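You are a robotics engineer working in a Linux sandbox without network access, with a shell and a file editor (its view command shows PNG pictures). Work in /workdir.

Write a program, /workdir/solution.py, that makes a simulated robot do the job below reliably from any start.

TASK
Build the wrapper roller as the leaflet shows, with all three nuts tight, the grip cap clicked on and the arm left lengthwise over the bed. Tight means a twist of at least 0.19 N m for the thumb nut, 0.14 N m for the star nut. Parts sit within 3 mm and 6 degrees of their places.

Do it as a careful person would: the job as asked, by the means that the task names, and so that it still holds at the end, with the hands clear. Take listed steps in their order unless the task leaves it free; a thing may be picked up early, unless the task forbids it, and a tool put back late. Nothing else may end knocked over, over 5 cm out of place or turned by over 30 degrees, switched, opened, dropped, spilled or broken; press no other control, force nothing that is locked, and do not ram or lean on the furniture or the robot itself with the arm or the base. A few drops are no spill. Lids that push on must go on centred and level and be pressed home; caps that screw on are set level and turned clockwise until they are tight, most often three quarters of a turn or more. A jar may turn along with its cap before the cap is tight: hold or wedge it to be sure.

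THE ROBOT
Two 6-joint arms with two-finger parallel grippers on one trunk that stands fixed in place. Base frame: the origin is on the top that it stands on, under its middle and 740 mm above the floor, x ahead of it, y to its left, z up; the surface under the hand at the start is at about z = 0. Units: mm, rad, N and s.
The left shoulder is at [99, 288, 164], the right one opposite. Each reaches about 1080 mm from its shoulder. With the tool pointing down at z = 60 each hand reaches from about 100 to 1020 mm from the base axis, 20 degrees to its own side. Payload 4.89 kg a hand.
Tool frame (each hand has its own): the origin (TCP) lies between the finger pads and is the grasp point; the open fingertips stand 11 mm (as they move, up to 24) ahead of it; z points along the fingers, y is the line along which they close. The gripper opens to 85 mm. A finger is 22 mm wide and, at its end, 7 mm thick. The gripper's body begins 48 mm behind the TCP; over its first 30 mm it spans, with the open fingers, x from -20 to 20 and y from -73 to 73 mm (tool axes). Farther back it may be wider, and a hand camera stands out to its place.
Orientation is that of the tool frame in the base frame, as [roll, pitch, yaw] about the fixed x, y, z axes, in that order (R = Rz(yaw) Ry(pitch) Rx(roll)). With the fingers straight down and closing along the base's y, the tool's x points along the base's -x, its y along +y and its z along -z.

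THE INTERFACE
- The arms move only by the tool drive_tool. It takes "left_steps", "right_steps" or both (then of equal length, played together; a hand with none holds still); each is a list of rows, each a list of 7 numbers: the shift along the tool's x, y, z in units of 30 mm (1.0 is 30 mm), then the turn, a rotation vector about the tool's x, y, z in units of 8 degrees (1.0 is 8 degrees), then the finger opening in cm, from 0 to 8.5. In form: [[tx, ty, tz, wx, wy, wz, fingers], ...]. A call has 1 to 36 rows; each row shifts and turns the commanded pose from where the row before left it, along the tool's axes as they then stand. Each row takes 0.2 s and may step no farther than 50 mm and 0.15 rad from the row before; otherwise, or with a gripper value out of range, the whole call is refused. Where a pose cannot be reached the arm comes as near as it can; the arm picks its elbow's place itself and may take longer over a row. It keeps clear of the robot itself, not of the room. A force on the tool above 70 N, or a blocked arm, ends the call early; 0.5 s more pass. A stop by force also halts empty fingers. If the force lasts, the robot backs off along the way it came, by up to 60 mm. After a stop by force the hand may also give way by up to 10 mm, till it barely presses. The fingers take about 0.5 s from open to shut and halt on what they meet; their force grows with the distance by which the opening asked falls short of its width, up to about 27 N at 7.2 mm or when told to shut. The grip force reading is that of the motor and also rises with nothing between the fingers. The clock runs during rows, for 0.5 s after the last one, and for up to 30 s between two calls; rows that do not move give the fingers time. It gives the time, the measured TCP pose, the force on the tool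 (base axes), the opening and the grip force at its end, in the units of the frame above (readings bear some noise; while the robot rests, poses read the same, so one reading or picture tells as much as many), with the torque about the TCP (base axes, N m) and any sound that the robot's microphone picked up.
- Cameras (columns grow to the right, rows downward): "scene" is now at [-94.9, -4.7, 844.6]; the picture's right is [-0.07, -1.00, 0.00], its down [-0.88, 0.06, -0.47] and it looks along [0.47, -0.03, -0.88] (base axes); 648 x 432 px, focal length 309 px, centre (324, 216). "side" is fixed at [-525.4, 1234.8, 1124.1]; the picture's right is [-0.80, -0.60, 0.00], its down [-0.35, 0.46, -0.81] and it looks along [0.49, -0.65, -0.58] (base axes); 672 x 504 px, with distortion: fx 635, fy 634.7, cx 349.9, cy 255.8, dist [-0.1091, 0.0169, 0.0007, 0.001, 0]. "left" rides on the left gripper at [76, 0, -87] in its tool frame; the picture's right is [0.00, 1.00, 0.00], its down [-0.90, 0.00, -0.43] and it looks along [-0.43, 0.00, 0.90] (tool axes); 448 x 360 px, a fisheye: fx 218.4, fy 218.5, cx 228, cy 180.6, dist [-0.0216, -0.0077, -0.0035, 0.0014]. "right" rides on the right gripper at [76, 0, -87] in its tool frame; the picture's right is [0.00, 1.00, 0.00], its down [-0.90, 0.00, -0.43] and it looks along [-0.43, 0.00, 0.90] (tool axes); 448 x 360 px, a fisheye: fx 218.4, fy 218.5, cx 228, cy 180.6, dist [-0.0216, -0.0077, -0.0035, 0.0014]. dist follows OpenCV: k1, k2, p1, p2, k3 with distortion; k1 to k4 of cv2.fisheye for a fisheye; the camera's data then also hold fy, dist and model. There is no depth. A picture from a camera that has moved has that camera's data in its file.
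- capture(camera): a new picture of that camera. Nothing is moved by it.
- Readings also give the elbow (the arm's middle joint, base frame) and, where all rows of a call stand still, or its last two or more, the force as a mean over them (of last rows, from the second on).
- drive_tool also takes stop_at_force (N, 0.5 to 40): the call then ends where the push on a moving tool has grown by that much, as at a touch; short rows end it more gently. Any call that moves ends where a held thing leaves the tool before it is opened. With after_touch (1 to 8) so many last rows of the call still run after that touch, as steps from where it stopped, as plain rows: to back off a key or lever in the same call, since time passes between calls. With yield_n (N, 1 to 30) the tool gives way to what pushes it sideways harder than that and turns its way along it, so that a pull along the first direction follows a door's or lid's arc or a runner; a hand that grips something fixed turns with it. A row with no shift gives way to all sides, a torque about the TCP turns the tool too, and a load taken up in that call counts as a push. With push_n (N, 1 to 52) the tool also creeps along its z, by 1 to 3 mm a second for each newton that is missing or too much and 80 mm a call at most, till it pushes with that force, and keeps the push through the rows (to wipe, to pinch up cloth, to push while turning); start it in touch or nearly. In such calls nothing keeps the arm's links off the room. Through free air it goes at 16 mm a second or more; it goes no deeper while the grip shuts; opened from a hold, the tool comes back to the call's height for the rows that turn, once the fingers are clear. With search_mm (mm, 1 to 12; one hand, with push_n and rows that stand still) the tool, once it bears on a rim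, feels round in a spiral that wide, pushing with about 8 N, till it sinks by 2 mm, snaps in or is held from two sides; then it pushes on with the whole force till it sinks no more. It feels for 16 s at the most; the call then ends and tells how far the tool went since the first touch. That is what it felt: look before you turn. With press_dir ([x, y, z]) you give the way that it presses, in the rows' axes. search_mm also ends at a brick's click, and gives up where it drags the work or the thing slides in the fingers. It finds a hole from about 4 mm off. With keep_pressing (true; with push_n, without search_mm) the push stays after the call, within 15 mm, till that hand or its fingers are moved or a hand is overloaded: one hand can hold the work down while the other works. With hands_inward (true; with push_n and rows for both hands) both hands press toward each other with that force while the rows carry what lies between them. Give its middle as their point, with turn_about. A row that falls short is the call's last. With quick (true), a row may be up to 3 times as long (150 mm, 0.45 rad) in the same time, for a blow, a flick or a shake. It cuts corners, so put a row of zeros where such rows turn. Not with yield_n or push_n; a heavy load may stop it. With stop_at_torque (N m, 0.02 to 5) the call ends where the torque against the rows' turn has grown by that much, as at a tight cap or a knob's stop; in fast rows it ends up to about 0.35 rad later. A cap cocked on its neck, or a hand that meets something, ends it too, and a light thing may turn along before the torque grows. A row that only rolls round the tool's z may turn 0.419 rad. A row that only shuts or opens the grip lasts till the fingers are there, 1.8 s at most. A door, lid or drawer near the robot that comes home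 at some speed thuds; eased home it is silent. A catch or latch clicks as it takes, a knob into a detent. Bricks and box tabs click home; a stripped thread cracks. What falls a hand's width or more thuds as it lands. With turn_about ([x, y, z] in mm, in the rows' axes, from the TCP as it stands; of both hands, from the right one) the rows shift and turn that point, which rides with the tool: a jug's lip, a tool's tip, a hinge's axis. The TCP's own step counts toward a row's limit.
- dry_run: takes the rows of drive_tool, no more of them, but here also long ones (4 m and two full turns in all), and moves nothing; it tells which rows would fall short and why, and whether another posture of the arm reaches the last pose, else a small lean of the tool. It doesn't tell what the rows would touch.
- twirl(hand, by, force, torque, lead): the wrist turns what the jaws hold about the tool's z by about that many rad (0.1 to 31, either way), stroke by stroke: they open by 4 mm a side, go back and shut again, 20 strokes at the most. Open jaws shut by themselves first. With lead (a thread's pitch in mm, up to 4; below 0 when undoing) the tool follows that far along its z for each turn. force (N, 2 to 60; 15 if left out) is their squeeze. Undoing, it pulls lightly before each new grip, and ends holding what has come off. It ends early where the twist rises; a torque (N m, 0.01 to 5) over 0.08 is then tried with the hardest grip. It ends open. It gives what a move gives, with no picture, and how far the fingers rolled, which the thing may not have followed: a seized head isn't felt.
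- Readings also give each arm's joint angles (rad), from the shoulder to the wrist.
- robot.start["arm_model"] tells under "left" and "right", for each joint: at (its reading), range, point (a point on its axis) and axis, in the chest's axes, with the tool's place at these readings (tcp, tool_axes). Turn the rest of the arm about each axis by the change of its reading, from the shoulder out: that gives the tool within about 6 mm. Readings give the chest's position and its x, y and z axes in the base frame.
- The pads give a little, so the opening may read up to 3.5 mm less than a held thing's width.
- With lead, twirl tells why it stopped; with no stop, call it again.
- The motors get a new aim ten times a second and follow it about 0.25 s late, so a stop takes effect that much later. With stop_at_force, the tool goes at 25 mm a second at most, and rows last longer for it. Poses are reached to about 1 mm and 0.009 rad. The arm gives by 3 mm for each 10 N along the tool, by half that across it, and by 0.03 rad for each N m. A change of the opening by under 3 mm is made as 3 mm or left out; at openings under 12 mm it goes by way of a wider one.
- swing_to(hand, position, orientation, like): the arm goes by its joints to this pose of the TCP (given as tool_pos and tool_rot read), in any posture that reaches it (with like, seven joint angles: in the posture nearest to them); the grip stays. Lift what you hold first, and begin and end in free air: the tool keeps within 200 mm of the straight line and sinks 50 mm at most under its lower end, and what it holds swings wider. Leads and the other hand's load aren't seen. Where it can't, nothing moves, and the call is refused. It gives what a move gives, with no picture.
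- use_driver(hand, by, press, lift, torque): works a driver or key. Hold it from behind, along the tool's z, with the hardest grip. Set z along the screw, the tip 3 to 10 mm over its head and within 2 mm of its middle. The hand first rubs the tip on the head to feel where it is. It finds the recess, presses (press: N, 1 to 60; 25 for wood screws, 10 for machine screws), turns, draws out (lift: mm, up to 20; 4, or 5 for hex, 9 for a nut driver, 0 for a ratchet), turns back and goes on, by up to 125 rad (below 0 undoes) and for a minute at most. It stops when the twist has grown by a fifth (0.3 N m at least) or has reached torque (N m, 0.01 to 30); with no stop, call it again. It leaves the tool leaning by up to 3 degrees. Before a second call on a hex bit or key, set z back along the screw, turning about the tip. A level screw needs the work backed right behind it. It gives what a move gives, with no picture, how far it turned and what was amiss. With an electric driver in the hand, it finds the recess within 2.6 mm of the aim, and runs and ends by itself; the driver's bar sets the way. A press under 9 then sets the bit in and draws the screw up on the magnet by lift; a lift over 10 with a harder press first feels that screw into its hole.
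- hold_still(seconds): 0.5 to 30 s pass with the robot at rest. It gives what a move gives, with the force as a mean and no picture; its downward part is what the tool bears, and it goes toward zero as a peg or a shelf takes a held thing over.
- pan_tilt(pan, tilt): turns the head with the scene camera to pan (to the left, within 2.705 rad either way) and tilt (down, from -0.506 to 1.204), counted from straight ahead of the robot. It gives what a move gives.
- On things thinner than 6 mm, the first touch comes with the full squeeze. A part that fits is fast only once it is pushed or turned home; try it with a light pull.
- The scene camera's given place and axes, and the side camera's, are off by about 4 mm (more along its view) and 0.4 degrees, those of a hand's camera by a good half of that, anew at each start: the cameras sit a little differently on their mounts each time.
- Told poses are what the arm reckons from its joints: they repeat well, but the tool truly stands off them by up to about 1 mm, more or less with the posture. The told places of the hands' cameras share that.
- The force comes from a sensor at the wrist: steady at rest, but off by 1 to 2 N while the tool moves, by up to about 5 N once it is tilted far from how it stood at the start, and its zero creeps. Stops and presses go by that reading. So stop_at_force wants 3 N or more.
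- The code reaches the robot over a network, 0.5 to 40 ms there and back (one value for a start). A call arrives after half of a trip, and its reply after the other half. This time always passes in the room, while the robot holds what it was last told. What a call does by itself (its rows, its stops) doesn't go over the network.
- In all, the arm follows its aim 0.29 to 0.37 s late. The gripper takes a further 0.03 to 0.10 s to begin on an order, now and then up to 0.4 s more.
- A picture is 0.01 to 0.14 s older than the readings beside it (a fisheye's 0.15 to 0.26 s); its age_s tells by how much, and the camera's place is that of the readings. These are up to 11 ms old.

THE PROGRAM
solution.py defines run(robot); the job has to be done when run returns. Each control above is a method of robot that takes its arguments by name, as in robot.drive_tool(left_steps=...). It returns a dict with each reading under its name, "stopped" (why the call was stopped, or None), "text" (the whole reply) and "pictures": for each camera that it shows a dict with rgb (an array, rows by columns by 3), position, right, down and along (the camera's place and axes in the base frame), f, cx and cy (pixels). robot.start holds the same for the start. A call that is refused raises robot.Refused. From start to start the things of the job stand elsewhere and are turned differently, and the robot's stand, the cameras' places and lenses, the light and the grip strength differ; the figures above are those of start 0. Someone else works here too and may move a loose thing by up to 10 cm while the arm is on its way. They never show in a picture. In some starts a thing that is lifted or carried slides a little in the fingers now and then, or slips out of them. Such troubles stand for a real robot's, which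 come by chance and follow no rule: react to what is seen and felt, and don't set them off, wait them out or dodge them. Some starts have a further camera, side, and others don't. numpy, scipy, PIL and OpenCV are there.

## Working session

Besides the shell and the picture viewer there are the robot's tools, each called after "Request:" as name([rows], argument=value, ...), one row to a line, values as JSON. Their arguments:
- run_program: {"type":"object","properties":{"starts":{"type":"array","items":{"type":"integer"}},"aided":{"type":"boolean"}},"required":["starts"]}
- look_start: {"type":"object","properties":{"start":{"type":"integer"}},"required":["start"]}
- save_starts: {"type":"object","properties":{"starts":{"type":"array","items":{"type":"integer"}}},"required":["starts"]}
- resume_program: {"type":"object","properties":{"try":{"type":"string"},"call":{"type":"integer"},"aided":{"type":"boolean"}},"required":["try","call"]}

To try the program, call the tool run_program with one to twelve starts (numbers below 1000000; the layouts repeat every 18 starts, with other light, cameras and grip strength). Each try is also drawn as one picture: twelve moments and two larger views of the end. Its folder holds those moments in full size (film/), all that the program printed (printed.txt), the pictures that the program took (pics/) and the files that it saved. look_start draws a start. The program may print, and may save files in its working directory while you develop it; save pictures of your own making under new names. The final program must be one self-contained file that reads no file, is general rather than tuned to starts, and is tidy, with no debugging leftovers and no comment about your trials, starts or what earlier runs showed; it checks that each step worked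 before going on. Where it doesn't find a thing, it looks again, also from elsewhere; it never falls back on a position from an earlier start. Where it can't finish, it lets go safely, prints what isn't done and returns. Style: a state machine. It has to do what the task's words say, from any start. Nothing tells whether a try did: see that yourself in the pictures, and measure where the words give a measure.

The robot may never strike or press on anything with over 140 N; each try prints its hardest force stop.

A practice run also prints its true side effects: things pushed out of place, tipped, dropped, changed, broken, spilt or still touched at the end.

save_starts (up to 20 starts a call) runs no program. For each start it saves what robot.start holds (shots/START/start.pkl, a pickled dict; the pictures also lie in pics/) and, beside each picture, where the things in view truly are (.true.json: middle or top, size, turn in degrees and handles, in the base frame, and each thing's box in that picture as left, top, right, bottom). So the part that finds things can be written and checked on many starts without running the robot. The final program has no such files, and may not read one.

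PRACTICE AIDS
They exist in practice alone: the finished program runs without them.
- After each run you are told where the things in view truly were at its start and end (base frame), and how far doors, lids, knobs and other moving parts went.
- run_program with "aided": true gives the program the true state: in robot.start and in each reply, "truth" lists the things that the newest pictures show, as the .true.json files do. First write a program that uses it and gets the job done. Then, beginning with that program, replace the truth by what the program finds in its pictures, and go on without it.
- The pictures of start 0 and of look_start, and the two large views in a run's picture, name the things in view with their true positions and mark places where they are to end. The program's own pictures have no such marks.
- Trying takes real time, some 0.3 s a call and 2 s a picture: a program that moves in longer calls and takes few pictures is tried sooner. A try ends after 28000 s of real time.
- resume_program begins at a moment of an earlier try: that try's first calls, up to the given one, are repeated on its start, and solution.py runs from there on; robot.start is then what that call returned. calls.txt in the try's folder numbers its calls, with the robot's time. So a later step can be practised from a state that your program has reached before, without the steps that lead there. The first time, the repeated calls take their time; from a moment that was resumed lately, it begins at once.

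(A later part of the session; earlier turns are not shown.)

```bash
cd /workdir && cat src/e_plan.py
```

```text
# ---------------------------------------------------------------------------------------------
# The leaflet's steps, and how each part is held
# ---------------------------------------------------------------------------------------------

@dataclass(eq=False)
class Step:
    name: str
    kind: Kind
    on_arm: bool                   # whether `seat` is in the swing arm's frame or in the bed's
    seat: np.ndarray
    entry: float                   # the height over its seat at which the part meets what guides it
    leeway: float = 5.5            # a touch at most this high over the seat is taken for the seat
    torque: float = 0.0            # N m, at which a nut counts as tight
    pitch: float = 0.0
    push: float = 0.0              # N at the most, for a push fit
    releases: tuple = ((0, 0),)    # tilts about the part's x, each with the gap it leaves over the seat
    aside: bool = False            # whether the part is only put down, to be taken anew


def leaflet_steps():
    def on_bed(name, kind, z, **more):
        return Step(name, KINDS[kind], False, shift(z=z), PIVOT_TOP - z, **more)

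    def on_arm(name, kind, x, y, z, top, **more):
        return Step(name, KINDS[kind], True, shift(x, y, z), top - z, **more)

    forks = list(zip(("inner", "outer"), FORKS))
    return [on_bed("lower pivot collar", "collar", BED_TOP),
            on_bed("swing arm", "swing arm", BED_TOP + 8),
            on_bed("upper pivot collar", "collar", BED_TOP + 8 + HUB_TOP),
            on_bed("star nut", "star nut", PIVOT_SHOULDER + 0.3, torque=0.14, pitch=1.25),
            *[on_arm(f"{end} bearing block", "bearing block", x, 0, POCKET_FLOOR, FORK_TOP, leeway=1.8)
              for end, x in forks],
            on_arm("wiper", "wiper", MIDDLE, BAR_Y, BAR_TOP, WIPER_PIN_TOP),
            on_arm("drum", "drum", MIDDLE, 0, POCKET_FLOOR + 9.1, FORK_TOP + 4.5,
                   releases=((52, 8.5), (35, 18), (20, 24.5), (0, 35))),
            *[on_arm(f"{end} cover", "cover", x, 0, FORK_TOP, STUD_TOP) for end, x in forks],
            *[on_arm(f"{end} thumb nut", "thumb nut", x, PIN_Y, FORK_TOP + 10, STUD_TOP, torque=0.19, pitch=1.0)
              for end, x in forks],
            on_arm("handle collar", "collar", POST, 0, HANDLE_FOOT, POST_TOP),
            on_arm("grip", "grip", POST, 0, HANDLE_FOOT + 8, POST_TOP),
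            on_arm("grip cap", "cap", POST, 0, POST_SHOULDER + 1, POST_TOP, push=52)]


@dataclass
class Hold:
    """The pads close along the part's y, turned by `across`, and may lean about that line."""
    width: float
    floor: float                   # how far down the part the pads reach
    leans: tuple = (0, 15, -15, 25, -25, 35, -35)
    spot: tuple = (0, 0)
    across: float = 0.0

    def corner(self, lean):
        """Where the pads' lowest corner lies: toward the side of the lean, and above the part's origin."""
        return PAD * max(0.0, 1 - abs(lean) / (40 * DEG)), self.floor

    def tool(self, lean):
        """The tool's pose in the part's frame."""
        side, (aside, height) = math.copysign(1, lean), self.corner(lean)
        return (place(*self.spot, height, self.across) @ shift(side * aside) @ turn(y=lean) @ DOWN
                @ shift(side * PAD, 0, -fingertip(self.width)))


class PocketHold(Hold):
    """For a bearing block: a corner of the pads dips between the posts of the fork."""

    def corner(self, lean):
        return 11.7 * math.cos(2 * lean), self.floor - 11.7 * abs(math.sin(2 * lean))


HOLDS = {"collar": Hold(32, 1.8),
         "swing arm": Hold(13.6, 2.5, (0,), (167, BAR_Y)),
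         "star nut": Hold(31.5, 5),
         "bearing block": PocketHold(14, 27.8, (32, 40, -32), across=90 * DEG),
         "wiper": Hold(14, 8),
         "drum": Hold(38.6, -6, (0,)),
         "cover": Hold(64, 1.8),
         "thumb nut": Hold(26.5, 5),
         "grip": Hold(32, 48),
         "cap": Hold(24, 3.5)}
STROKE, PLAY = 120 * DEG, 0.6      # of the wrist on a nut; of a part on its stud
SPARE = 15.0                       # how much wider than a part the fingers stand on their way down
LOOK_BACK, HOVER = 60.0, 32.0      # how far the hand stays back to look at a part, and at its seat


def lying(pose):
    """The one of a part's axes that points up the most."""
    axis = abs(pose[2, :3]).argmax()
    return tuple(int(np.sign(pose[2, axis])) * (number == axis) for number in range(3))


def next_up(kind, up):
    """What points up after a quarter turn that brings a tumbled part nearer to upright."""
    return UP if up != OVER and np.ptp(kind.hull, axis=0) @ abs(np.cross(up, UP)) < 70 else SIDE


def turning_grasp(kind, up, lean, side):
    """The width between the pads and the tool's pose in the frame of a tumbled part. The tool
    leans from `up` toward what will be up next, so it is clear of the table both times."""
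    up, new = np.array(up), np.array(next_up(kind, up))
    across, middle = side * np.cross(up, new), kind.middle()
    low_now, low_then = (max((kind.hull @ way).min() + 1.8, middle @ way - 14) for way in (up, new))
    tip = (low_now + PAD * math.sin(lean)) * up + (low_then + PAD * math.cos(lean)) * new + middle * abs(across)
    width, along = np.ptp(kind.hull @ across), -math.cos(lean) * up - math.sin(lean) * new
    tool = shift(*tip - fingertip(width) * along)
    tool[:3, :3] = np.c_[np.cross(across, along), across, along]
    return width, tool


def grasps(part, step):
    """The ways to take a part for a step: a cost, the width between the pads, and the tool's pose."""
    kind, up = part.kind, lying(part.pose)
    if lying(step.seat) != up:
        leans = (60, 45, 30) if up == OVER else (30, 45, 60)
        return [(4 * number, *turning_grasp(kind, up, lean * DEG, side))
                for number, lean in enumerate(leans) for side in (1, -1)]
    rest = kind.rest(up)
    holds = [(np.eye(4), HOLDS[kind.name])] * (up == UP)
    if step.aside and not kind.stand and (up != UP or kind.fold == 2):
        size, middle = np.ptp(apply(rest, kind.hull), axis=0), apply(rest, kind.middle())
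        holds += [(inverse(rest), Hold(width, max(1.8, middle[2] - 8), spot=middle[:2], across=across * DEG))
                  for width, across in ((size[1], 0), (size[0], 90)) if width < 40]
    return [(abs(lean - 2), hold.width, frame @ hold.tool(lean * DEG)) for frame, hold in holds
            for lean in ((0,) if step.torque or step.push else hold.leans + (50, -50) * step.aside)]


def alike_poses(part):
    """The poses at which a part would look and lie as it does."""
    kind, up = part.kind, lying(part.pose)
    flips = [np.eye(4)] + [kind.spun(math.pi, 0, 0)] * (kind.flips and up != UP)
    poses = [part.pose @ flip @ like for flip in flips for like in kind.likenesses()]
    return [pose for pose in poses if pose[2, :3] @ up > part.pose[2, :3] @ up - 0.02]


# ---------------------------------------------------------------------------------------------
# What is known of the bench
# ---------------------------------------------------------------------------------------------

TABLE = Shape(Box((-2e3, 2e3), (-2e3, 2e3), (-100, 0)))
MAST = Shape(Cylinder(50, (0, 90)), Box((-100, 60), (-45, 45), (80, 120)), Cylinder(25, (0, 900)))


class Bench:
    def __init__(self, hands):
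        self.feet = Shape(*[Cylinder(66, (0, 120), hand.shoulder[:2]) for hand in hands])
        self.bed = self.arm = self.leaflet = None      # poses; `arm` once it is on the pivot
        self.loose = []                                # parts on the table
        self.fitted = []                               # steps that are done
        self.stands = {}                               # the shapes of those that parts were taken from
        self.idle = Shape()                            # the arm that waits

    def all_loose(self, kind):
        return [part for part in self.loose if part.kind is kind]

    def middle(self):
        return apply(self.bed, (BED_LENGTH / 2 - PIVOT_INSET, 0, 0))

    def base(self, step):
        return self.arm if step.on_arm else self.bed

    def seat(self, step):
        return self.arm if step.kind is ARM and step in self.fitted else self.base(step) @ step.seat

    def fitted_parts(self, skip=None):
        return sum((step.kind.shape.at(self.seat(step)) for step in self.fitted if step.kind is not skip), Shape())

    def fixtures(self):
        if self.bed is None:
            return MAST
        fixed = MAST + LEAFLET.at(self.leaflet) + (PLATE + PIVOT).at(self.bed)
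        return sum(self.stands.values(), fixed + self.fitted_parts())

    def masked(self, views):
        """The same views, in which known things hide what lies behind them."""
        return [view.behind(self.fixtures() + self.feet) for view in views]

    def surroundings(self):
        if self.bed is None:
            return Shape()
        aside = apply(inverse(self.leaflet), self.middle())[1]
        return (BEHIND_LEAFLET + NEIGHBOURS.at(shift(y=aside))).at(self.leaflet)

    def things(self, without=None):
        return sum((part.shape() for part in self.loose if part is not without), self.fixtures() + self.surroundings())

    def room(self, without=None, idle=None):
        """All that the working arm has to keep clear of."""
        return TABLE + self.things(without) + (self.idle if idle is None else idle)

    def free_spots(self, part, up):
        """A few poses for a part, with one of its axes up, on spots of the table that are easy to
        reach and that leave room for a leaning hand."""
        spots = level_grid(np.arange(150, 600, 15), self.middle()[1] + np.arange(-495, 500, 15), 0).reshape(-1, 3)
        things, rest = self.things(part), part.kind.rest(up)
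        free = things.distance(spots + (0, 0, 15)) - np.ptp(part.kind.hull, axis=0)[:2].max() / 2
        overhead = np.min([things.distance(spots + (0, 0, z)) - 0.7 * z for z in (100, 200)], axis=0)
        merit = (3 * np.minimum(free, 30) + np.minimum(free, 75) + np.minimum(overhead, 70)
                 - 0.7 * np.maximum(abs(self.feet.distance(spots) - 350), 70))
        spot = part.middle()
        for _ in range(3):
            merit = merit - 200 * (np.linalg.norm(spots - spot, axis=1) < 80)
            spot = spots[(merit - 0.05 * np.linalg.norm(spots - part.middle(), axis=1)).argmax()]
            yield shift(*(spot - apply(rest, part.kind.middle()))[:2]) @ rest

    def unknown(self, part):
        """Whether something sighted rests on the table or on the bed, where no known thing is."""
        middle, foot = part.middle(), apply(part.pose, part.kind.hull)[:, 2].min()
        outside = PLATE.at(self.bed).distance(np.array([[*middle[:2], BED_TOP / 2]]))[0]
        borne = outside > -4 if foot < BED_TOP - 1 else outside < 15 or part.kind.stand is not None
        taken = self.fixtures() + self.feet + self.surroundings()
        return (borne and taken.distance(middle[None])[0] > 2
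                and not any(part.near(other) for other in self.loose))

    def aside(self, part, pose):
        """A step that only puts a part down."""
        return Step(part.kind.name, part.kind, False, inverse(self.bed) @ pose, 0.0, aside=True)

    def move_bed(self, bed):
        if self.arm is not None:
            self.arm = bed @ inverse(self.bed) @ self.arm
        self.bed = bed

    def find_swing(self, views):
        """Finds the bed and the swing arm on it anew. Returns the angle between them."""
        views = [view.behind(self.fitted_parts(skip=ARM)) for view in views]
        under = [view.behind(ARM.shape.at(self.arm)) for view in views]
        plate = fine_fit(under, PLATE, self.bed, [3, 3, 0.1, 0, 0, 0.02])
        pose, _ = rough_fit(views, ARM.shape, raised(plate.pose, self.arm[2, 3]), 3, np.arange(-30, 31) * 0.6 * DEG)
        arm = fine_fit(views, ARM.shape, pose, [2, 2, 0.002, 0, 0, 0.02])
        if min(plate.quality, arm.quality) < 0.3:
            raise Setback("the swing arm was not seen on the bed")
        self.bed, self.arm = plate.pose, arm.pose
        return yaw_of(inverse(self.bed) @ self.arm)

    def locate(self, view, step):
        """Corrects the pose of what a step's part goes on. Returns whether the picture shows it."""
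        view = view.behind(self.fitted_parts(skip=ARM if step.on_arm else None))
        region = (self.seat(step)[:3, 3], 170.0)
        if step.on_arm:
            shape, span, swings = ARM.shape, 4, np.arange(-9, 10) * 0.8 * DEG
        else:
            shape, span, swings = PLATE + PIVOT, 10, np.arange(-2, 3) * DEG
        pose, _ = rough_fit([view], shape, self.base(step), span, swings, region, self.base(step)[:3, 3])
        pose = fine_fit([view], shape, pose, [3, 3, 0.002, 0, 0, 0.02], pose @ step.seat, region).pose
        frame = pose @ step.seat               # far edges tell the heading, near ones the place
        fit = fine_fit([view], shape, pose, [3, 3, 0.002, 0, 0, 0.002], frame, (frame[:3, 3], 100.0))
        if fit.quality > 0.35:
            self.arm, self.bed = (fit.pose, self.bed) if step.on_arm else (self.arm, fit.pose)
        return fit.quality > 0.35


# ---------------------------------------------------------------------------------------------
# Choosing a hand and a grasp
# ---------------------------------------------------------------------------------------------

def ranked(hand, options, opening, room):
    """Of the options at whose tool poses the arm is clear of the room, the roomiest, and the
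    roomiest that is turned well away from it. An option is a pose to give back and a list of tool poses."""
    count = len(options[0][1])
    gaps = hand.gaps([pose for _, poses in options for pose in poses], opening, room)
    costs = []
    for number, (_, poses) in enumerate(options):
        mine = np.concatenate(gaps[number * count:(number + 1) * count])
        if mine.min() > 0 and max(map(hand.cramp, poses)) < 0.7:
            roll = max(abs(hand.posture(pose)[4]) for pose in poses)
            costs.append((np.exp(-mine / 15).mean() + 0.01 * roll ** 2, number))
    best = [options[number][0] for _, number in sorted(costs)]
    return best[:1] + [pose for pose in best if np.linalg.norm(rotation_of(inverse(best[0]) @ pose)) > 1][:1]


def pick_options(hand, part, grasp, opening, room):
    """Those of a part's alike poses at which a hand can take it with this grasp."""
    options = [(pose, [backed(pose @ grasp, back) for back in (2.5, LOOK_BACK / 2, LOOK_BACK)])
               for pose in alike_poses(part)]
    return ranked(hand, options, opening, room)


def place_options(hand, step, seat, release, grasp, opening, room):
    """The goals at which a hand with this grasp can bring a step's part to its seat."""
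    tilt, gap = release
    if step.aside:
        goals = [step.kind.spun(*yaw * DEG * seat[2, :3]) for yaw in range(0, 360, 20)]
    else:
        goals = [shift(z=gap) @ turn(x=tilt * DEG) @ like for like in step.kind.likenesses()]
    options = []
    for goal in goals:
        tool = seat @ goal @ grasp
        poses = [raised(tool, 0.5), raised(tool, max(0.5, (step.entry - gap) / 2)), hover_pose(tool, step.entry - gap)]
        if step.torque:
            poses += [raised(tool, 0.5) @ turn(z=share * STROKE) for share in np.arange(1, 7) / 6]
        options.append((goal, poses))
    return ranked(hand, options, opening, room)


def hover_pose(tool, entry):
    return backed(raised(tool, max(entry, 0.0)), HOVER)


def next_tap(taps):
    """Where to aim for a hole, given for each tap on its rim the aim, how far the part strayed from
    that, and the height. A chamfer pushes the part toward the hole and lets it sink a little;
    what all taps have in common is the arm's own doing."""
    aims, strays, heights = map(np.array, zip(*taps))
    common = np.median(strays, 0) * (len(taps) > 1)
    spots = level_grid(*[np.arange(-4, 4.01, 0.1)] * 2, 0)[..., :2]
    odds = (1 + (spots ** 2).sum(2)) ** -2

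    def near(spot, radius, power=2):
        return np.exp(-(np.linalg.norm(spots - spot, axis=2) / radius) ** power)

    for spot, pushed, depth in zip(aims + common, strays - common, np.median(heights) - heights):
        odds *= 1 - 0.9 * near(spot, PLAY, 4)
        odds *= 1 + 8 * near(spot + 1.5 * pushed, PLAY) * (np.hypot(*pushed) > 0.45)
        odds *= 1 + 3 * near(spot, 1.5) * (depth > 0.6)
    return spots[np.unravel_index(cv2.GaussianBlur(odds, (0, 0), 3).argmax(), odds.shape)] - common


def load_points(kind, grasp):
    return apply(inverse(grasp), kind.hull[::len(kind.hull) // 150 + 1])
```

```bash
cd /workdir && cat src/f_job.py | sed -n 1,300p
```

```text
# ---------------------------------------------------------------------------------------------
# The state machine
# ---------------------------------------------------------------------------------------------

class State(enum.Enum):
    SURVEY = enum.auto()           # find the bed, the leaflet and the swing arm
    CALIBRATE = enum.auto()        # learn how the hand cameras sit, and find the other parts
    FIND = enum.auto()             # choose the next step's part
    SEARCH = enum.auto()           # look for a part that is missing
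    PLAN = enum.auto()             # choose a hand and a grasp
    PICK = enum.auto()
    CARRY = enum.auto()
    SET_DOWN = enum.auto()         # leave a part on the table, to take it anew
    INSERT = enum.auto()
    FASTEN = enum.auto()           # screw a nut down and tight
    PRESS = enum.auto()            # click the cap on
    VERIFY = enum.auto()
    INSPECT = enum.auto()          # see whether the swing arm lies along the bed
    STRAIGHTEN = enum.auto()
    RECOVER = enum.auto()
    FINISH = enum.auto()           # let go, stand clear and report
    STOP = enum.auto()


MOST_SETBACKS, MOST_DETOURS = 8, 14            # for one step


class Assembly:
    def __init__(self, robot):
        self.robot = robot
        self.hands = [Hand(robot, side) for side in SIDES]
        self.hand = self.hands[0]  # the one that works
        self.bench = Bench(self.hands)
        self.todo = leaflet_steps()
        self.views = []            # of the latest survey, each with the hand that took it
        self.part = None           # the part in work, at the pose at which it last lay
        self.grasp = None          # the tool in that part's frame, as planned
        self.width = 0.0           # of the part between the pads
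        self.goal = None           # where the part is to be let go, relative to its seat
        self.gap = 0.0             # how far over its seat that is
        self.held = None           # the part in the tool's frame, while it is in the fingers
        self.lost_at = None        # the point near which a missing part should be
        self.surveyed = self.calibrated = self.lengthwise = False
        self.setbacks = self.detours = 0
        self.survey_offsets = itertools.cycle([(0, 0), (130, 40), (50, -70), (-90, 60), (180, -30)])
        self.dice = np.random.default_rng(0)

    @property
    def step(self):
        return self.todo[0]

    def steps_left(self):
        return [step for step in self.todo if not step.aside]

    def run(self, state=State.SURVEY):
        """Each state is the method of its name, and returns the next. Whatever goes wrong leads to RECOVER."""
        while state is not State.STOP:
            try:
                state = getattr(self, state.name.lower())()
            except Exception as why:
                print(f"{state.name}: {why}")
                state = State.STOP if state is State.FINISH else State.RECOVER

    # Shared moves

    def other(self, hand):
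        return self.hands[1 - self.hands.index(hand)]

    def rest_pose(self, hand, spot=None):
        """Where a hand waits so that the other can work at a spot."""
        poses = [hand.rest(heading * DEG) for heading in (45, 110, 10)]
        if spot is None:
            return poses[0]
        column = spot + np.linspace((0, 0, 0), (0, 0, 400), 9)
        return max(poses, key=lambda pose: min(hand.body(pose).distance(column).min(), 130))

    def use(self, hand, spot=None):
        """Only one hand works at a time; the other waits out of its way."""
        other = self.other(hand)
        rest = self.rest_pose(other, spot)
        if apart(other.pose, rest) > 20:
            other.opening = FULL_OPENING
            if not other.try_travel(rest, self.bench.room(idle=Shape()), tries=3):
                hand.try_travel(self.rest_pose(hand), self.bench.room(idle=Shape()), tries=6)
                other.travel(rest, self.bench.room(idle=Shape()))
        self.hand, self.bench.idle = hand, other.body(rest)
        return hand

    def nearest_hand(self, point):
        return self.use(min(self.hands, key=lambda hand: np.linalg.norm(hand.shoulder - point)), point)

    def look_around(self):
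        """Pictures of the whole table, each time from other places."""
        self.views = []
        offset = np.minimum(next(self.survey_offsets), 70 if self.bench.leaflet is None else np.inf)
        for hand in self.hands:
            self.use(hand).opening = FULL_OPENING
            ys = (540, 310, 80) if hand.side == "left" else (-580, -350, -120)
            for spot in [(450, y) for y in ys] + [(220, y) for y in ys[:0:-1]] + [(260, ys[0])]:
                tool = turn(y=15 * DEG) @ DOWN
                pose = shift(*spot + offset, 400) @ shift(*-apply(tool, MOUNT[:3, 3])) @ tool
                if hand.try_travel(pose, self.bench.room()):
                    self.views.append((hand, hand.look()))
        return [view for _, view in self.views]

    def look_at(self, point, stances):
        """Pictures of a point from those stances that the hand can take: a roll, a lean, a distance."""
        hand = self.hand
        hand.opening = FULL_OPENING
        heading = hand.posture(shift(*point) @ DOWN)[0]
        for roll, lean, back in stances:
            toward = place(*point, heading + roll * DEG) @ turn(y=lean * DEG) @ DOWN
            if any(hand.try_travel(toward @ shift(z=-back - more), self.bench.room()) for more in (0, 50, 100)):
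                yield hand.look()

    def look_down(self, point, back, count):
        stances = [(roll, 0, back) for roll in (0, 90, -90, 150)] + [(0, -25, back), (0, 20, back)]
        return list(itertools.islice(self.look_at(point, stances), count))

    def sort_out(self, views, kinds):
        """Notes the parts of these kinds that the views show lying as they were laid out."""
        bench, views = self.bench, self.bench.masked(views)
        found = distinct([part for kind in kinds
                          for part in find_parts(views, kind, [kind.first_rest()], bench.unknown)])
        for kind in kinds:
            wanted = sum(step.kind is kind for step in self.todo)
            bench.loose += [part for part in found if part.kind is kind and part.score > 0.45][:wanted]

    def find_seat(self, view):
        self.surveyed = self.bench.locate(view, self.step)
        if not self.surveyed:
            raise Setback(f"the seat of the {self.step.name} is not where it was")

    def holding(self):
        return self.held is not None and abs(self.hand.width - self.width) < 6

    def take_hold(self, tool):
        """Feels its way to a pose at which the part lies between the fingers, and shuts them."""
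        if self.hand.feel((tool - self.hand.pose)[:3, 3], 8, 5):
            raise Setback(f"the fingers met something on the way to the {self.part.kind.name}")
        self.hand.set_fingers(self.width - 12 if self.width > 40 else 0.0)
        if not -4.5 < self.hand.width - self.width < 3:
            raise Setback(f"the fingers closed to {self.hand.width:.0f} mm on the {self.part.kind.name}")

    def let_go(self, wider):
        """Opens the fingers a little and draws the hand back."""
        self.hand.set_fingers(self.hand.width + wider)
        self.held = None
        self.hand.draw_back((LOOK_BACK, HOVER, HOVER / 2), self.bench.room())

    # States

    def survey(self):
        bench = self.bench
        for hand in self.hands * (bench.bed is None):
            hand.move(raised(hand.pose, max(0.0, 330 - hand.pose[2, 3])))
        views = self.look_around()
        bed = find_bed(views, bench.bed)
        if bench.leaflet is None:
            bench.leaflet = find_leaflet(views, bed)
        bench.move_bed(bed)
        if bench.arm is not None:
            bench.find_swing(views)
        self.surveyed = True
        if self.calibrated:
            return State.FIND
        bench.loose = []
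        self.sort_out(views, [ARM])
        if not bench.loose:
            raise Setback("the swing arm was not found")
        return State.CALIBRATE

    def calibrate(self):
        arm, = self.bench.loose
        stances = (-135, 0, 80), (-90, 20, 170), (-45, 0, 80), (45, 0, 80), (90, -15, 150), (135, 0, 80)
        for hand in self.hands[::-1]:
            spots = {fork: apply(arm.pose, (fork, 0, FORK_TOP)) for fork in FORKS}
            for fork in sorted(FORKS, key=lambda fork: abs(np.hypot(*(spots[fork] - hand.shoulder)[:2]) - 450)):
                self.use(hand, spots[fork])
                views = list(self.look_at(spots[fork], stances))
                if len(views) >= 4:
                    hand.mount, arm.pose = find_mount(views, arm, fork)
                    break
        self.calibrated, self.setbacks = True, 0
        for hand, view in self.views:
            view.correct(hand.mount)
        self.sort_out([view for _, view in self.views], [kind for kind in KINDS.values() if kind is not ARM])
        return State.FIND

    def find(self):
        if not (self.surveyed and self.calibrated):
            return State.SURVEY
        if not self.todo:
            return State.INSPECT
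        parts = self.bench.all_loose(self.step.kind)
        if self.lost_at is not None or not parts:
            return State.SEARCH
        self.part = max(parts, key=lambda part: part.score)
        return State.PLAN

    def rests(self, kind):
        """How a part may lie on its stand, on the table or on the bed."""
        rests = [raised(kind.rest(up), height) for up in kind.ups for height in (0, BED_TOP)]
        return rests + [kind.first_rest()] * bool(kind.stand)

    def search_near(self, point):
        """The step's part, if close pictures show it near a point: lying about, or on the way to its seat."""
        step, kind, seat = self.step, self.step.kind, self.bench.seat(self.step)
        self.nearest_hand(point)
        views = self.bench.masked(self.look_down(point * (1, 1, 0), 150, 3))
        found = [part for view in views for part in sightings(view, kind, self.rests(kind), self.bench.unknown)]
        found = sorted(found, key=lambda part: -part.score)[:12]
        if np.hypot(*(apply(seat, kind.middle()) - point)[:2]) < 90:
            yaws = (0, 20, 40) if kind.fold == 6 else (0,)
            found += [Part(kind, raised(seat, height) @ turn(z=yaw * DEG))
                      for height in np.arange(0, step.entry + 3, 3) for yaw in yaws]
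        return pinpoint(views, found) if views else None

    def search(self):
        """Looks near where a part was lost, and failing that wherever there seems to be one."""
        step, kind, point, self.lost_at = self.step, self.step.kind, self.lost_at, None
        part = None if point is None else self.search_near(point)
        if part is None:
            rests = self.rests(kind) if self.setbacks else [kind.first_rest()]
            leads = find_parts(self.bench.masked(self.look_around()), kind, rests, self.bench.unknown)
            part = next(filter(None, (self.search_near(lead.middle()) for lead in leads[:5])), None)
        if part is None and not self.bench.all_loose(kind):
            raise Setback(f"no {kind.name} is in sight")
        if part is not None and not step.torque and self.seated(part.pose):
            return self.step_done(part.pose)
        self.bench.loose += [part] * (part is not None)
        return State.FIND

    def plan(self):
        """A part that has tumbled, or that no grasp takes to its seat, is first put down elsewhere."""
        part, up = self.part, lying(self.part.pose)
        if up == UP and self.choose_grasp(self.step):
            return State.PICK
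        self.detours += 1
        for new in ((up,) if up == UP else (next_up(part.kind, up), up)) * (self.detours <= MOST_DETOURS):
            for spot in self.bench.free_spots(part, new):
                step = self.bench.aside(part, spot)
                if self.choose_grasp(step):
                    self.todo.insert(0, step)
                    return State.PICK
        self.bench.loose.remove(part)
        self.lost_at = part.middle()
        raise Setback(f"no hand can take the {self.step.name}")

    def choose_grasp(self, step):
        """Chooses a hand, a grasp and a goal for a step. Returns whether there is any."""
        part, seat = self.part, self.bench.seat(step)

        def cost(choice):
            hand, grasp, release = choice
            far = max(np.hypot(*(point - hand.shoulder)[:2]) for point in (part.middle(), seat[:3, 3]))
            return far / 20 + grasp[0] + 3 * release[1] + 12 * max(0, self.setbacks - 1) * self.dice.random()

        choices = itertools.product(self.hands, grasps(part, step), step.releases)
        for hand, (_, width, grasp), release in sorted(choices, key=cost):
            other = self.other(hand)
            room = self.bench.room(part, other.body(self.rest_pose(other, part.middle())))
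            picks = pick_options(hand, part, grasp, width + SPARE, room)
            goals = picks and place_options(hand, step, seat, release, grasp, width + 4, room)
            for pose, goal in itertools.product(picks, goals):
                self.use(hand, part.middle())
                self.grasp, self.width, self.goal, self.gap = grasp, width, goal, release[1]
                if self.rehearse(pose @ grasp, seat @ goal @ grasp, step.entry - self.gap, room):
                    part.pose = pose
                    return True
        return False

    def rehearse(self, take, leave, entry, room):
        """Whether the arm can fetch the part and bring it to its goal; at first with room to spare."""
        hand, load = self.hand, load_points(self.part.kind, self.grasp)
        lifted = shift(*apply(turn(z=hand.posture(take)[0]), (0 if self.setbacks else -8, 0, 14))) @ take
        stops = [backed(take, LOOK_BACK), take, lifted, backed(lifted, HOVER - 14)]
        hover = hover_pose(leave, entry)
        for there in itertools.islice(hand.routes(hand.pose, stops[0], self.width + SPARE, room), 3):
            fetch = there + [line(a, b) for a, b in zip(stops, stops[1:])]
            if hand.can_follow(fetch):
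                backs = itertools.islice(hand.routes(stops[-1], hover, self.width, room, load), 6)
                return any(hand.can_follow(fetch + back + [line(hover, leave)]) for back in backs)
        return False

    def pick(self):
        hand, part, step = self.hand, self.part, self.step
        if part.kind is ARM and not step.aside:                # once held, it hides the pivot stud
            for view in self.look_down(self.bench.seat(step)[:3, 3], 100, 1):
                self.find_seat(view)
        hand.opening = min(self.width + SPARE, FULL_OPENING)
        hand.travel(backed(part.pose @ self.grasp, LOOK_BACK), self.bench.room())
        self.bench.loose.remove(part)
        self.lost_at = part.middle()
        view = hand.look().behind(self.bench.fitted_parts())
        seen = refit(view, part, 14, np.arange(-3, 4) * 3 * DEG if part.kind.fold or lying(part.pose) != UP else (0.0,))
        if seen.quality * colour_match(view, part.kind, seen.pose) * min(1.0, seen.seen / 0.35) < 0.33:
            raise Setback(f"the {part.kind.name} is no longer where it was")
        part.pose = seen.pose
        hand.move(backed(part.pose @ self.grasp, HOVER))
```

```bash
cd /workdir && cat src/f_job.py | sed -n 301,570p
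```

```text
        self.take_hold(part.pose @ self.grasp)
        self.held, self.lost_at = inverse(hand.pose) @ part.pose, None
        self.held = shift(y=-apply(self.held, self.grasp[:3, 3])[1]) @ self.held
        self.check_hold(hand.look(), slides=())
        if part.kind.stand:
            self.bench.stands.setdefault(part.kind.name, Shape(part.kind.stand).at(part.pose))
        off = self.off_goal()
        on_stud = not step.aside and np.hypot(*off[:2]) < 3 and off[2] < step.entry - 1
        if on_stud and (step.torque or step.push):
            return State.FASTEN if step.torque else State.PRESS
        lifted = raised(hand.pose, max(14, on_stud * (step.entry + 5 - off[2])))
        hand.follow([line(hand.pose, lifted), line(lifted, backed(lifted, HOVER - 14))], 0.4)
        return State.CARRY

    def tool_goal(self):
        return self.bench.seat(self.step) @ self.goal @ inverse(self.held)

    def off_goal(self):
        """Where the held part is, from where it is to be let go."""
        return (self.hand.pose @ self.held - self.bench.seat(self.step) @ self.goal)[:3, 3]

    def carry(self):
        load = load_points(self.part.kind, inverse(self.held))
        self.hand.travel(hover_pose(self.tool_goal(), self.step.entry - self.gap), self.bench.room(), load)
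        return State.SET_DOWN if self.step.aside else State.INSERT

    def approach(self, height):
        """Brings the held part over its goal, and then straight down to a height over it."""
        above = raised(self.tool_goal(), height)
        over = raised(above, max(0.0, self.hand.pose[2, 3] - above[2, 3]))
        self.hand.follow([line(self.hand.pose, over), line(over, above)], 0.5)

    def set_down(self):
        self.approach(min(15, self.off_goal()[2]))
        self.hand.lower((0, 0, -2) - self.off_goal(), 4)
        self.part.pose, self.part.score = self.bench.seat(self.todo.pop(0)) @ self.goal, 1.0
        self.let_go(12)
        self.bench.loose.append(self.part)
        return State.FIND

    def check_hold(self, view, slides=(2.0, 4.5, 7.0)):
        """Sees how the part sits between the pads; it may have slid down by about one of these lengths."""
        hand, kind = self.hand, self.part.kind
        pose, frame = hand.pose @ self.held, hand.pose @ shift(z=fingertip(hand.width) - 6)
        frame = frame @ turn(y=math.atan2(-frame[2, 0], -frame[2, 2]))
        turns = [0.03, 0.05, 0.03] if kind is ARM else [0, 0, 0.03]
        fit = fine_fit([view], kind.shape, pose, [2, 0.1, 2 if kind is ARM else 0.002, *turns], frame)
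        merit = fit.quality + 0.06 - 0.1 * max(0.0, np.linalg.norm((fit.pose - pose)[:3, 3]) - 0.8)
        for slide in slides * (fit.seen > 0.5):
            other = fine_fit([view], kind.shape, raised(pose, -slide), [0.1, 0.1, 2, *turns], frame)
            if other.quality > merit and other.pose[2, 3] < pose[2, 3]:
                fit, merit = other, other.quality
        if fit.quality < 0.25:
            raise Setback(f"the {kind.name} has shifted in the fingers")
        if fit.seen > 0.5 or kind is ARM:
            self.held = inverse(hand.pose) @ fit.pose

    def insert(self):
        step, gap, view = self.step, self.gap, self.hand.look()
        self.check_hold(view)
        if step.kind is not ARM:
            self.find_seat(view.behind(step.kind.shape.at(self.hand.pose @ self.held)))
        self.approach(max(step.entry - gap, 0) + 5)
        self.hand.heard = False
        if step.kind is ARM:
            self.ease_home()
        elif step.torque or step.push:
            self.tap_home(step.entry - 6, step.entry - 2)
        else:
            self.tap_home(0.0 if gap else -2.5, step.leeway)
        return State.FASTEN if step.torque else State.PRESS if step.push else State.VERIFY

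    def tap_home(self, floor, enough):
        """Lowers the held part toward `floor` mm over its goal, until it is within `enough` of
        the goal. Where it meets a rim before that, it taps around for the way in. A part that has
        slid in the fingers unseen seems to stop short, wherever it taps."""
        hand, deepest, taps, aim = self.hand, np.inf, [], np.zeros(2)
        told = hand.pose[:2, 3]                # where the tool stands while nothing pushes it aside
        for count in range(30):
            before, told = told, self.tool_goal()[:2, 3] + aim
            hand.lower(np.r_[told - before, floor - self.off_goal()[2]], 5, rise=2.5 * bool(taps))
            strayed = hand.pose[:2, 3] - told
            if self.off_goal()[2] >= enough and count % 6 == 0:
                self.check_hold(hand.look())
            height = self.off_goal()[2]
            print('tap', aim.round(1), strayed.round(1), round(height, 1)) #DEV
            if height < enough or (floor < 0 and height < min(7, deepest + 1) and len(taps) > 6):
                return
            if height < deepest - 2:
                deepest, taps, middle = height, [], aim
            taps.append((told - self.tool_goal()[:2, 3] - middle, strayed, height))
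            aim = middle + next_tap(taps)
        raise Setback(f"the {self.step.name} stuck {height:.0f} mm above its seat")

    def ease_home(self):
        """The swing arm would turn in the fingers if its far-off hub were pushed. It goes down in
        short steps, and gives way to the forces on the hub."""
        hand, aim, missed, rise = self.hand, np.zeros(2), [], 0.0
        height = PIVOT_SHOULDER + 2 - self.step.seat[2, 3]
        hand.lower(np.r_[aim, height] - self.off_goal(), 5)
        free_force, free_torque = hand.force, hand.torque
        for _ in range(50):
            height = height if rise else max(height - 3.5, -0.5)
            hand.lower(np.r_[aim, height] - self.off_goal(), 5, rise)
            lever = hand.pose[:3, :3] @ self.held[:3, 3] / 1000
            along = lever * (lever @ (hand.force - free_force))
            push = (along + np.cross(hand.torque - free_torque, lever)) / (lever @ lever)
            print(np.round(aim,1), round(height,1), self.off_goal().round(1), push.round(1)) #DEV
            if height < 1.5 and (push[2] > 0.6 or height < 0):
                return
            rise = 4.0 * (push[2] > 0.7)
            if rise and np.hypot(*push[:2]) < 0.7:
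                missed.append((self.off_goal()[:2], np.zeros(2), 0.0))
                aim = next_tap(missed)
            else:
                aim = aim + np.clip(0.4 * push[:2], -0.9, 0.9)
            if push[2] > 1.5:
                self.check_hold(hand.look())
        raise Setback("the swing arm did not go down over the pivot stud")

    def free_rolls(self, tool, opening):
        """How far the tool can roll from a pose, anticlockwise and clockwise."""
        room, turns = self.bench.room(), np.arange(1, 35) * 10 * DEG
        limits = []
        for sense in (-1, 1):
            gaps = self.hand.gaps([tool @ turn(z=sense * a) for a in turns], opening, room)
            limits.append(np.r_[0, turns][np.argmin([gap.min() > 0 for gap in gaps] + [False])])
        return limits

    def fasten(self):
        """Runs a nut down stroke by stroke until it bears, then twists it tight, twice, from fresh grips."""
        hand, step = self.hand, self.step
        off, opening = self.off_goal(), self.width + 8
        left = off[2]
        point = (self.bench.seat(step) @ self.grasp)[:3, 3] + off * (1, 1, 0)
        notch = (60 if step.kind.fold else 10) * DEG
        back, on = [notch * int(angle / notch + 0.01)
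                    for angle in self.free_rolls(shift(*point - hand.pose[:3, 3]) @ hand.pose, opening)]
        stroke = min(back + on, 240 * DEG)
        back, stops, margin = max(0.0, stroke - on), 0, 1.7
        for count in range(45):
            hand.regrip(opening, back, point + (0, 0, max(left, 0)))
            if stops:
                torque = margin * step.torque + max(0.0, -hand.torque[2])
                back, stopped = hand.screw(min(stroke, 55 * DEG), 0.0, torque, 0.03)
                margin = margin if stopped else max(1.3, margin - 0.15)
            elif count and left > 2.5:
                back, stopped = hand.screw(stroke, 0.0, 0.12, ROW_ROLL)
            else:
                back, stopped = hand.screw(stroke, step.pitch, 0.1, ROW_TURN)
            stops = stops + 1 if stopped else 0
            left -= step.pitch * back / (2 * math.pi)
            point[:2] += np.clip(0.08 * hand.force[:2], -0.5, 0.5)
            print('left',round(left,2),round(back/DEG),stops) #DEV
            if stops == 3:
                return State.VERIFY
            if left < -5:
                break
        raise Setback(f"the {step.name} did not come tight")

    def press(self):
        """The pads would slide on the cap, so the shut fingertips push it until it snaps."""
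        hand = self.hand
        hand.set_fingers(hand.width + 8)
        hand.move(raised(hand.pose, 16), 0.3)
        hand.set_fingers(0)
        for force in (25, 40):
            if not hand.heard:
                hand.feel(np.array([0, 0, -25]), force, 1.5)
        if not hand.heard:
            hand.drive([raised(hand.pose, -share * self.step.push / STIFFNESS) for share in np.r_[1:11, 9:-1:-2] / 10])
        if not hand.heard:
            raise Setback(f"the {self.step.name} did not click")
        return State.VERIFY

    def seated(self, pose):
        """Whether the step's part sits at its seat if it has this pose."""
        off = inverse(self.bench.seat(self.step)) @ pose
        level = np.hypot(*off[:2, 3]) < (5 if self.step.kind is ARM else 3) and tilt_of(off) < 5 * DEG
        return level and abs(off[2, 3]) < 1.8

    def seen_at_seat(self, view, spin):
        """The pose of the step's part, turned by about `spin`, if a view shows it at its seat."""
        step, kind = self.step, self.step.kind
        if kind is not ARM:
            self.bench.locate(view.behind(kind.shape.at(self.bench.seat(step))), step)
        seat, view = self.bench.seat(step), view.behind(self.bench.fixtures())
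        pose, _ = rough_fit([view], kind.shape, seat @ spin, 2, np.arange(0, 60, 5) * DEG if kind.fold == 6 else (0,))
        fit = fine_fit([view], kind.shape, pose, [1, 1, 1, 0.01, 0.01, 0.05])
        print('off seat',six(inverse(seat)@fit.pose)) #DEV
        return fit.pose if fit.quality > 0.4 and self.seated(fit.pose) else None

    def step_done(self, pose):
        if self.step.kind is ARM:
            self.bench.arm = place(*pose[:2, 3], self.bench.seat(self.step)[2, 3], yaw_of(pose))
        self.bench.fitted.append(self.todo.pop(0))
        self.setbacks = self.detours = 0
        return State.FIND

    def verify(self):
        step, seat = self.step, self.bench.seat(self.step)
        spin = turn(z=yaw_of(inverse(seat) @ self.hand.pose @ self.held))
        self.let_go(4 if self.gap else 8)
        middle = apply(seat, step.kind.middle())
        for view in itertools.chain([self.hand.look()], self.look_at(middle, [(90, 0, 110), (-90, 0, 110)])):
            pose = self.seen_at_seat(view, spin)
            if pose is not None:
                return self.step_done(pose)
        self.lost_at = middle
        raise Setback(f"the {step.name} is not at its seat")

    def inspect(self):
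        middle = apply(self.bench.arm, (MIDDLE, 0, 0))
        self.nearest_hand(middle)
        self.lengthwise = abs(self.bench.find_swing(self.look_down(middle, 200, 2))) < 0.5 * DEG
        return State.FINISH if self.lengthwise else State.STRAIGHTEN

    def straighten(self):
        """Takes the roller by its wooden grip and swings it back along the bed."""
        bench, hold, handle = self.bench, HOLDS["grip"], self.bench.fitted[-2]
        self.part, self.width = Part(handle.kind, bench.seat(handle)), hold.width
        way = apply(bench.bed, (POST, 0, 0)) - apply(bench.arm, (POST, 0, 0))
        self.setbacks += 1
        hand = self.nearest_hand(self.part.middle())
        hand.opening = hold.width + SPARE
        for _, _, grasp in grasps(self.part, handle):
            for pose in pick_options(hand, self.part, grasp, hand.opening, bench.room()):
                if hand.try_travel(backed(pose @ grasp, LOOK_BACK), bench.room()):
                    self.take_hold(pose @ grasp)
                    hand.feel(way * (1, 1, 0), 15)
                    self.let_go(10)
                    return State.INSPECT if self.setbacks < MOST_SETBACKS else State.FINISH
        raise Setback("no hand can take the roller by its grip")

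    def recover(self):
        """A part that is still held goes back to where it lay; any other is looked for."""
        self.setbacks += 1
        if self.setbacks > MOST_SETBACKS:
            return State.FINISH
        hand = self.hand
        if self.holding():
            below = self.step.entry - self.gap + 10 - self.off_goal()[2]
            guided = below > 0 and np.hypot(*self.off_goal()[:2]) < 15 and not self.step.aside
            if guided and hand.feel(np.array([0, 0, below]), 15):
                return State.FASTEN if self.step.torque else State.VERIFY
            self.todo = [self.bench.aside(self.part, self.part.pose)] + self.steps_left()
            self.goal, self.gap = np.eye(4), 0.0
            return State.SET_DOWN if np.linalg.norm(self.off_goal()) < 20 else State.CARRY
        if self.held is not None:
            self.lost_at = apply(hand.pose @ self.held, self.part.kind.middle())
        self.todo = self.steps_left()
        if hand.pose[2, 3] < 170:
            self.let_go(6)
        self.held = None
        return State.FIND

    def finish(self):
        left = [step.name for step in self.steps_left()] + ["swing arm along the bed"] * (not self.lengthwise)
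        print("Not done: " + ", ".join(left) if left else "The wrapper roller is built.")
        if self.holding():
            self.hand.feel(np.array([0, 0, -self.hand.pose[2, 3]]), 4, 5)
            self.let_go(10)
        self.use(self.other(self.hand))
        return State.STOP


def run(robot):
    Assembly(robot).run()
```

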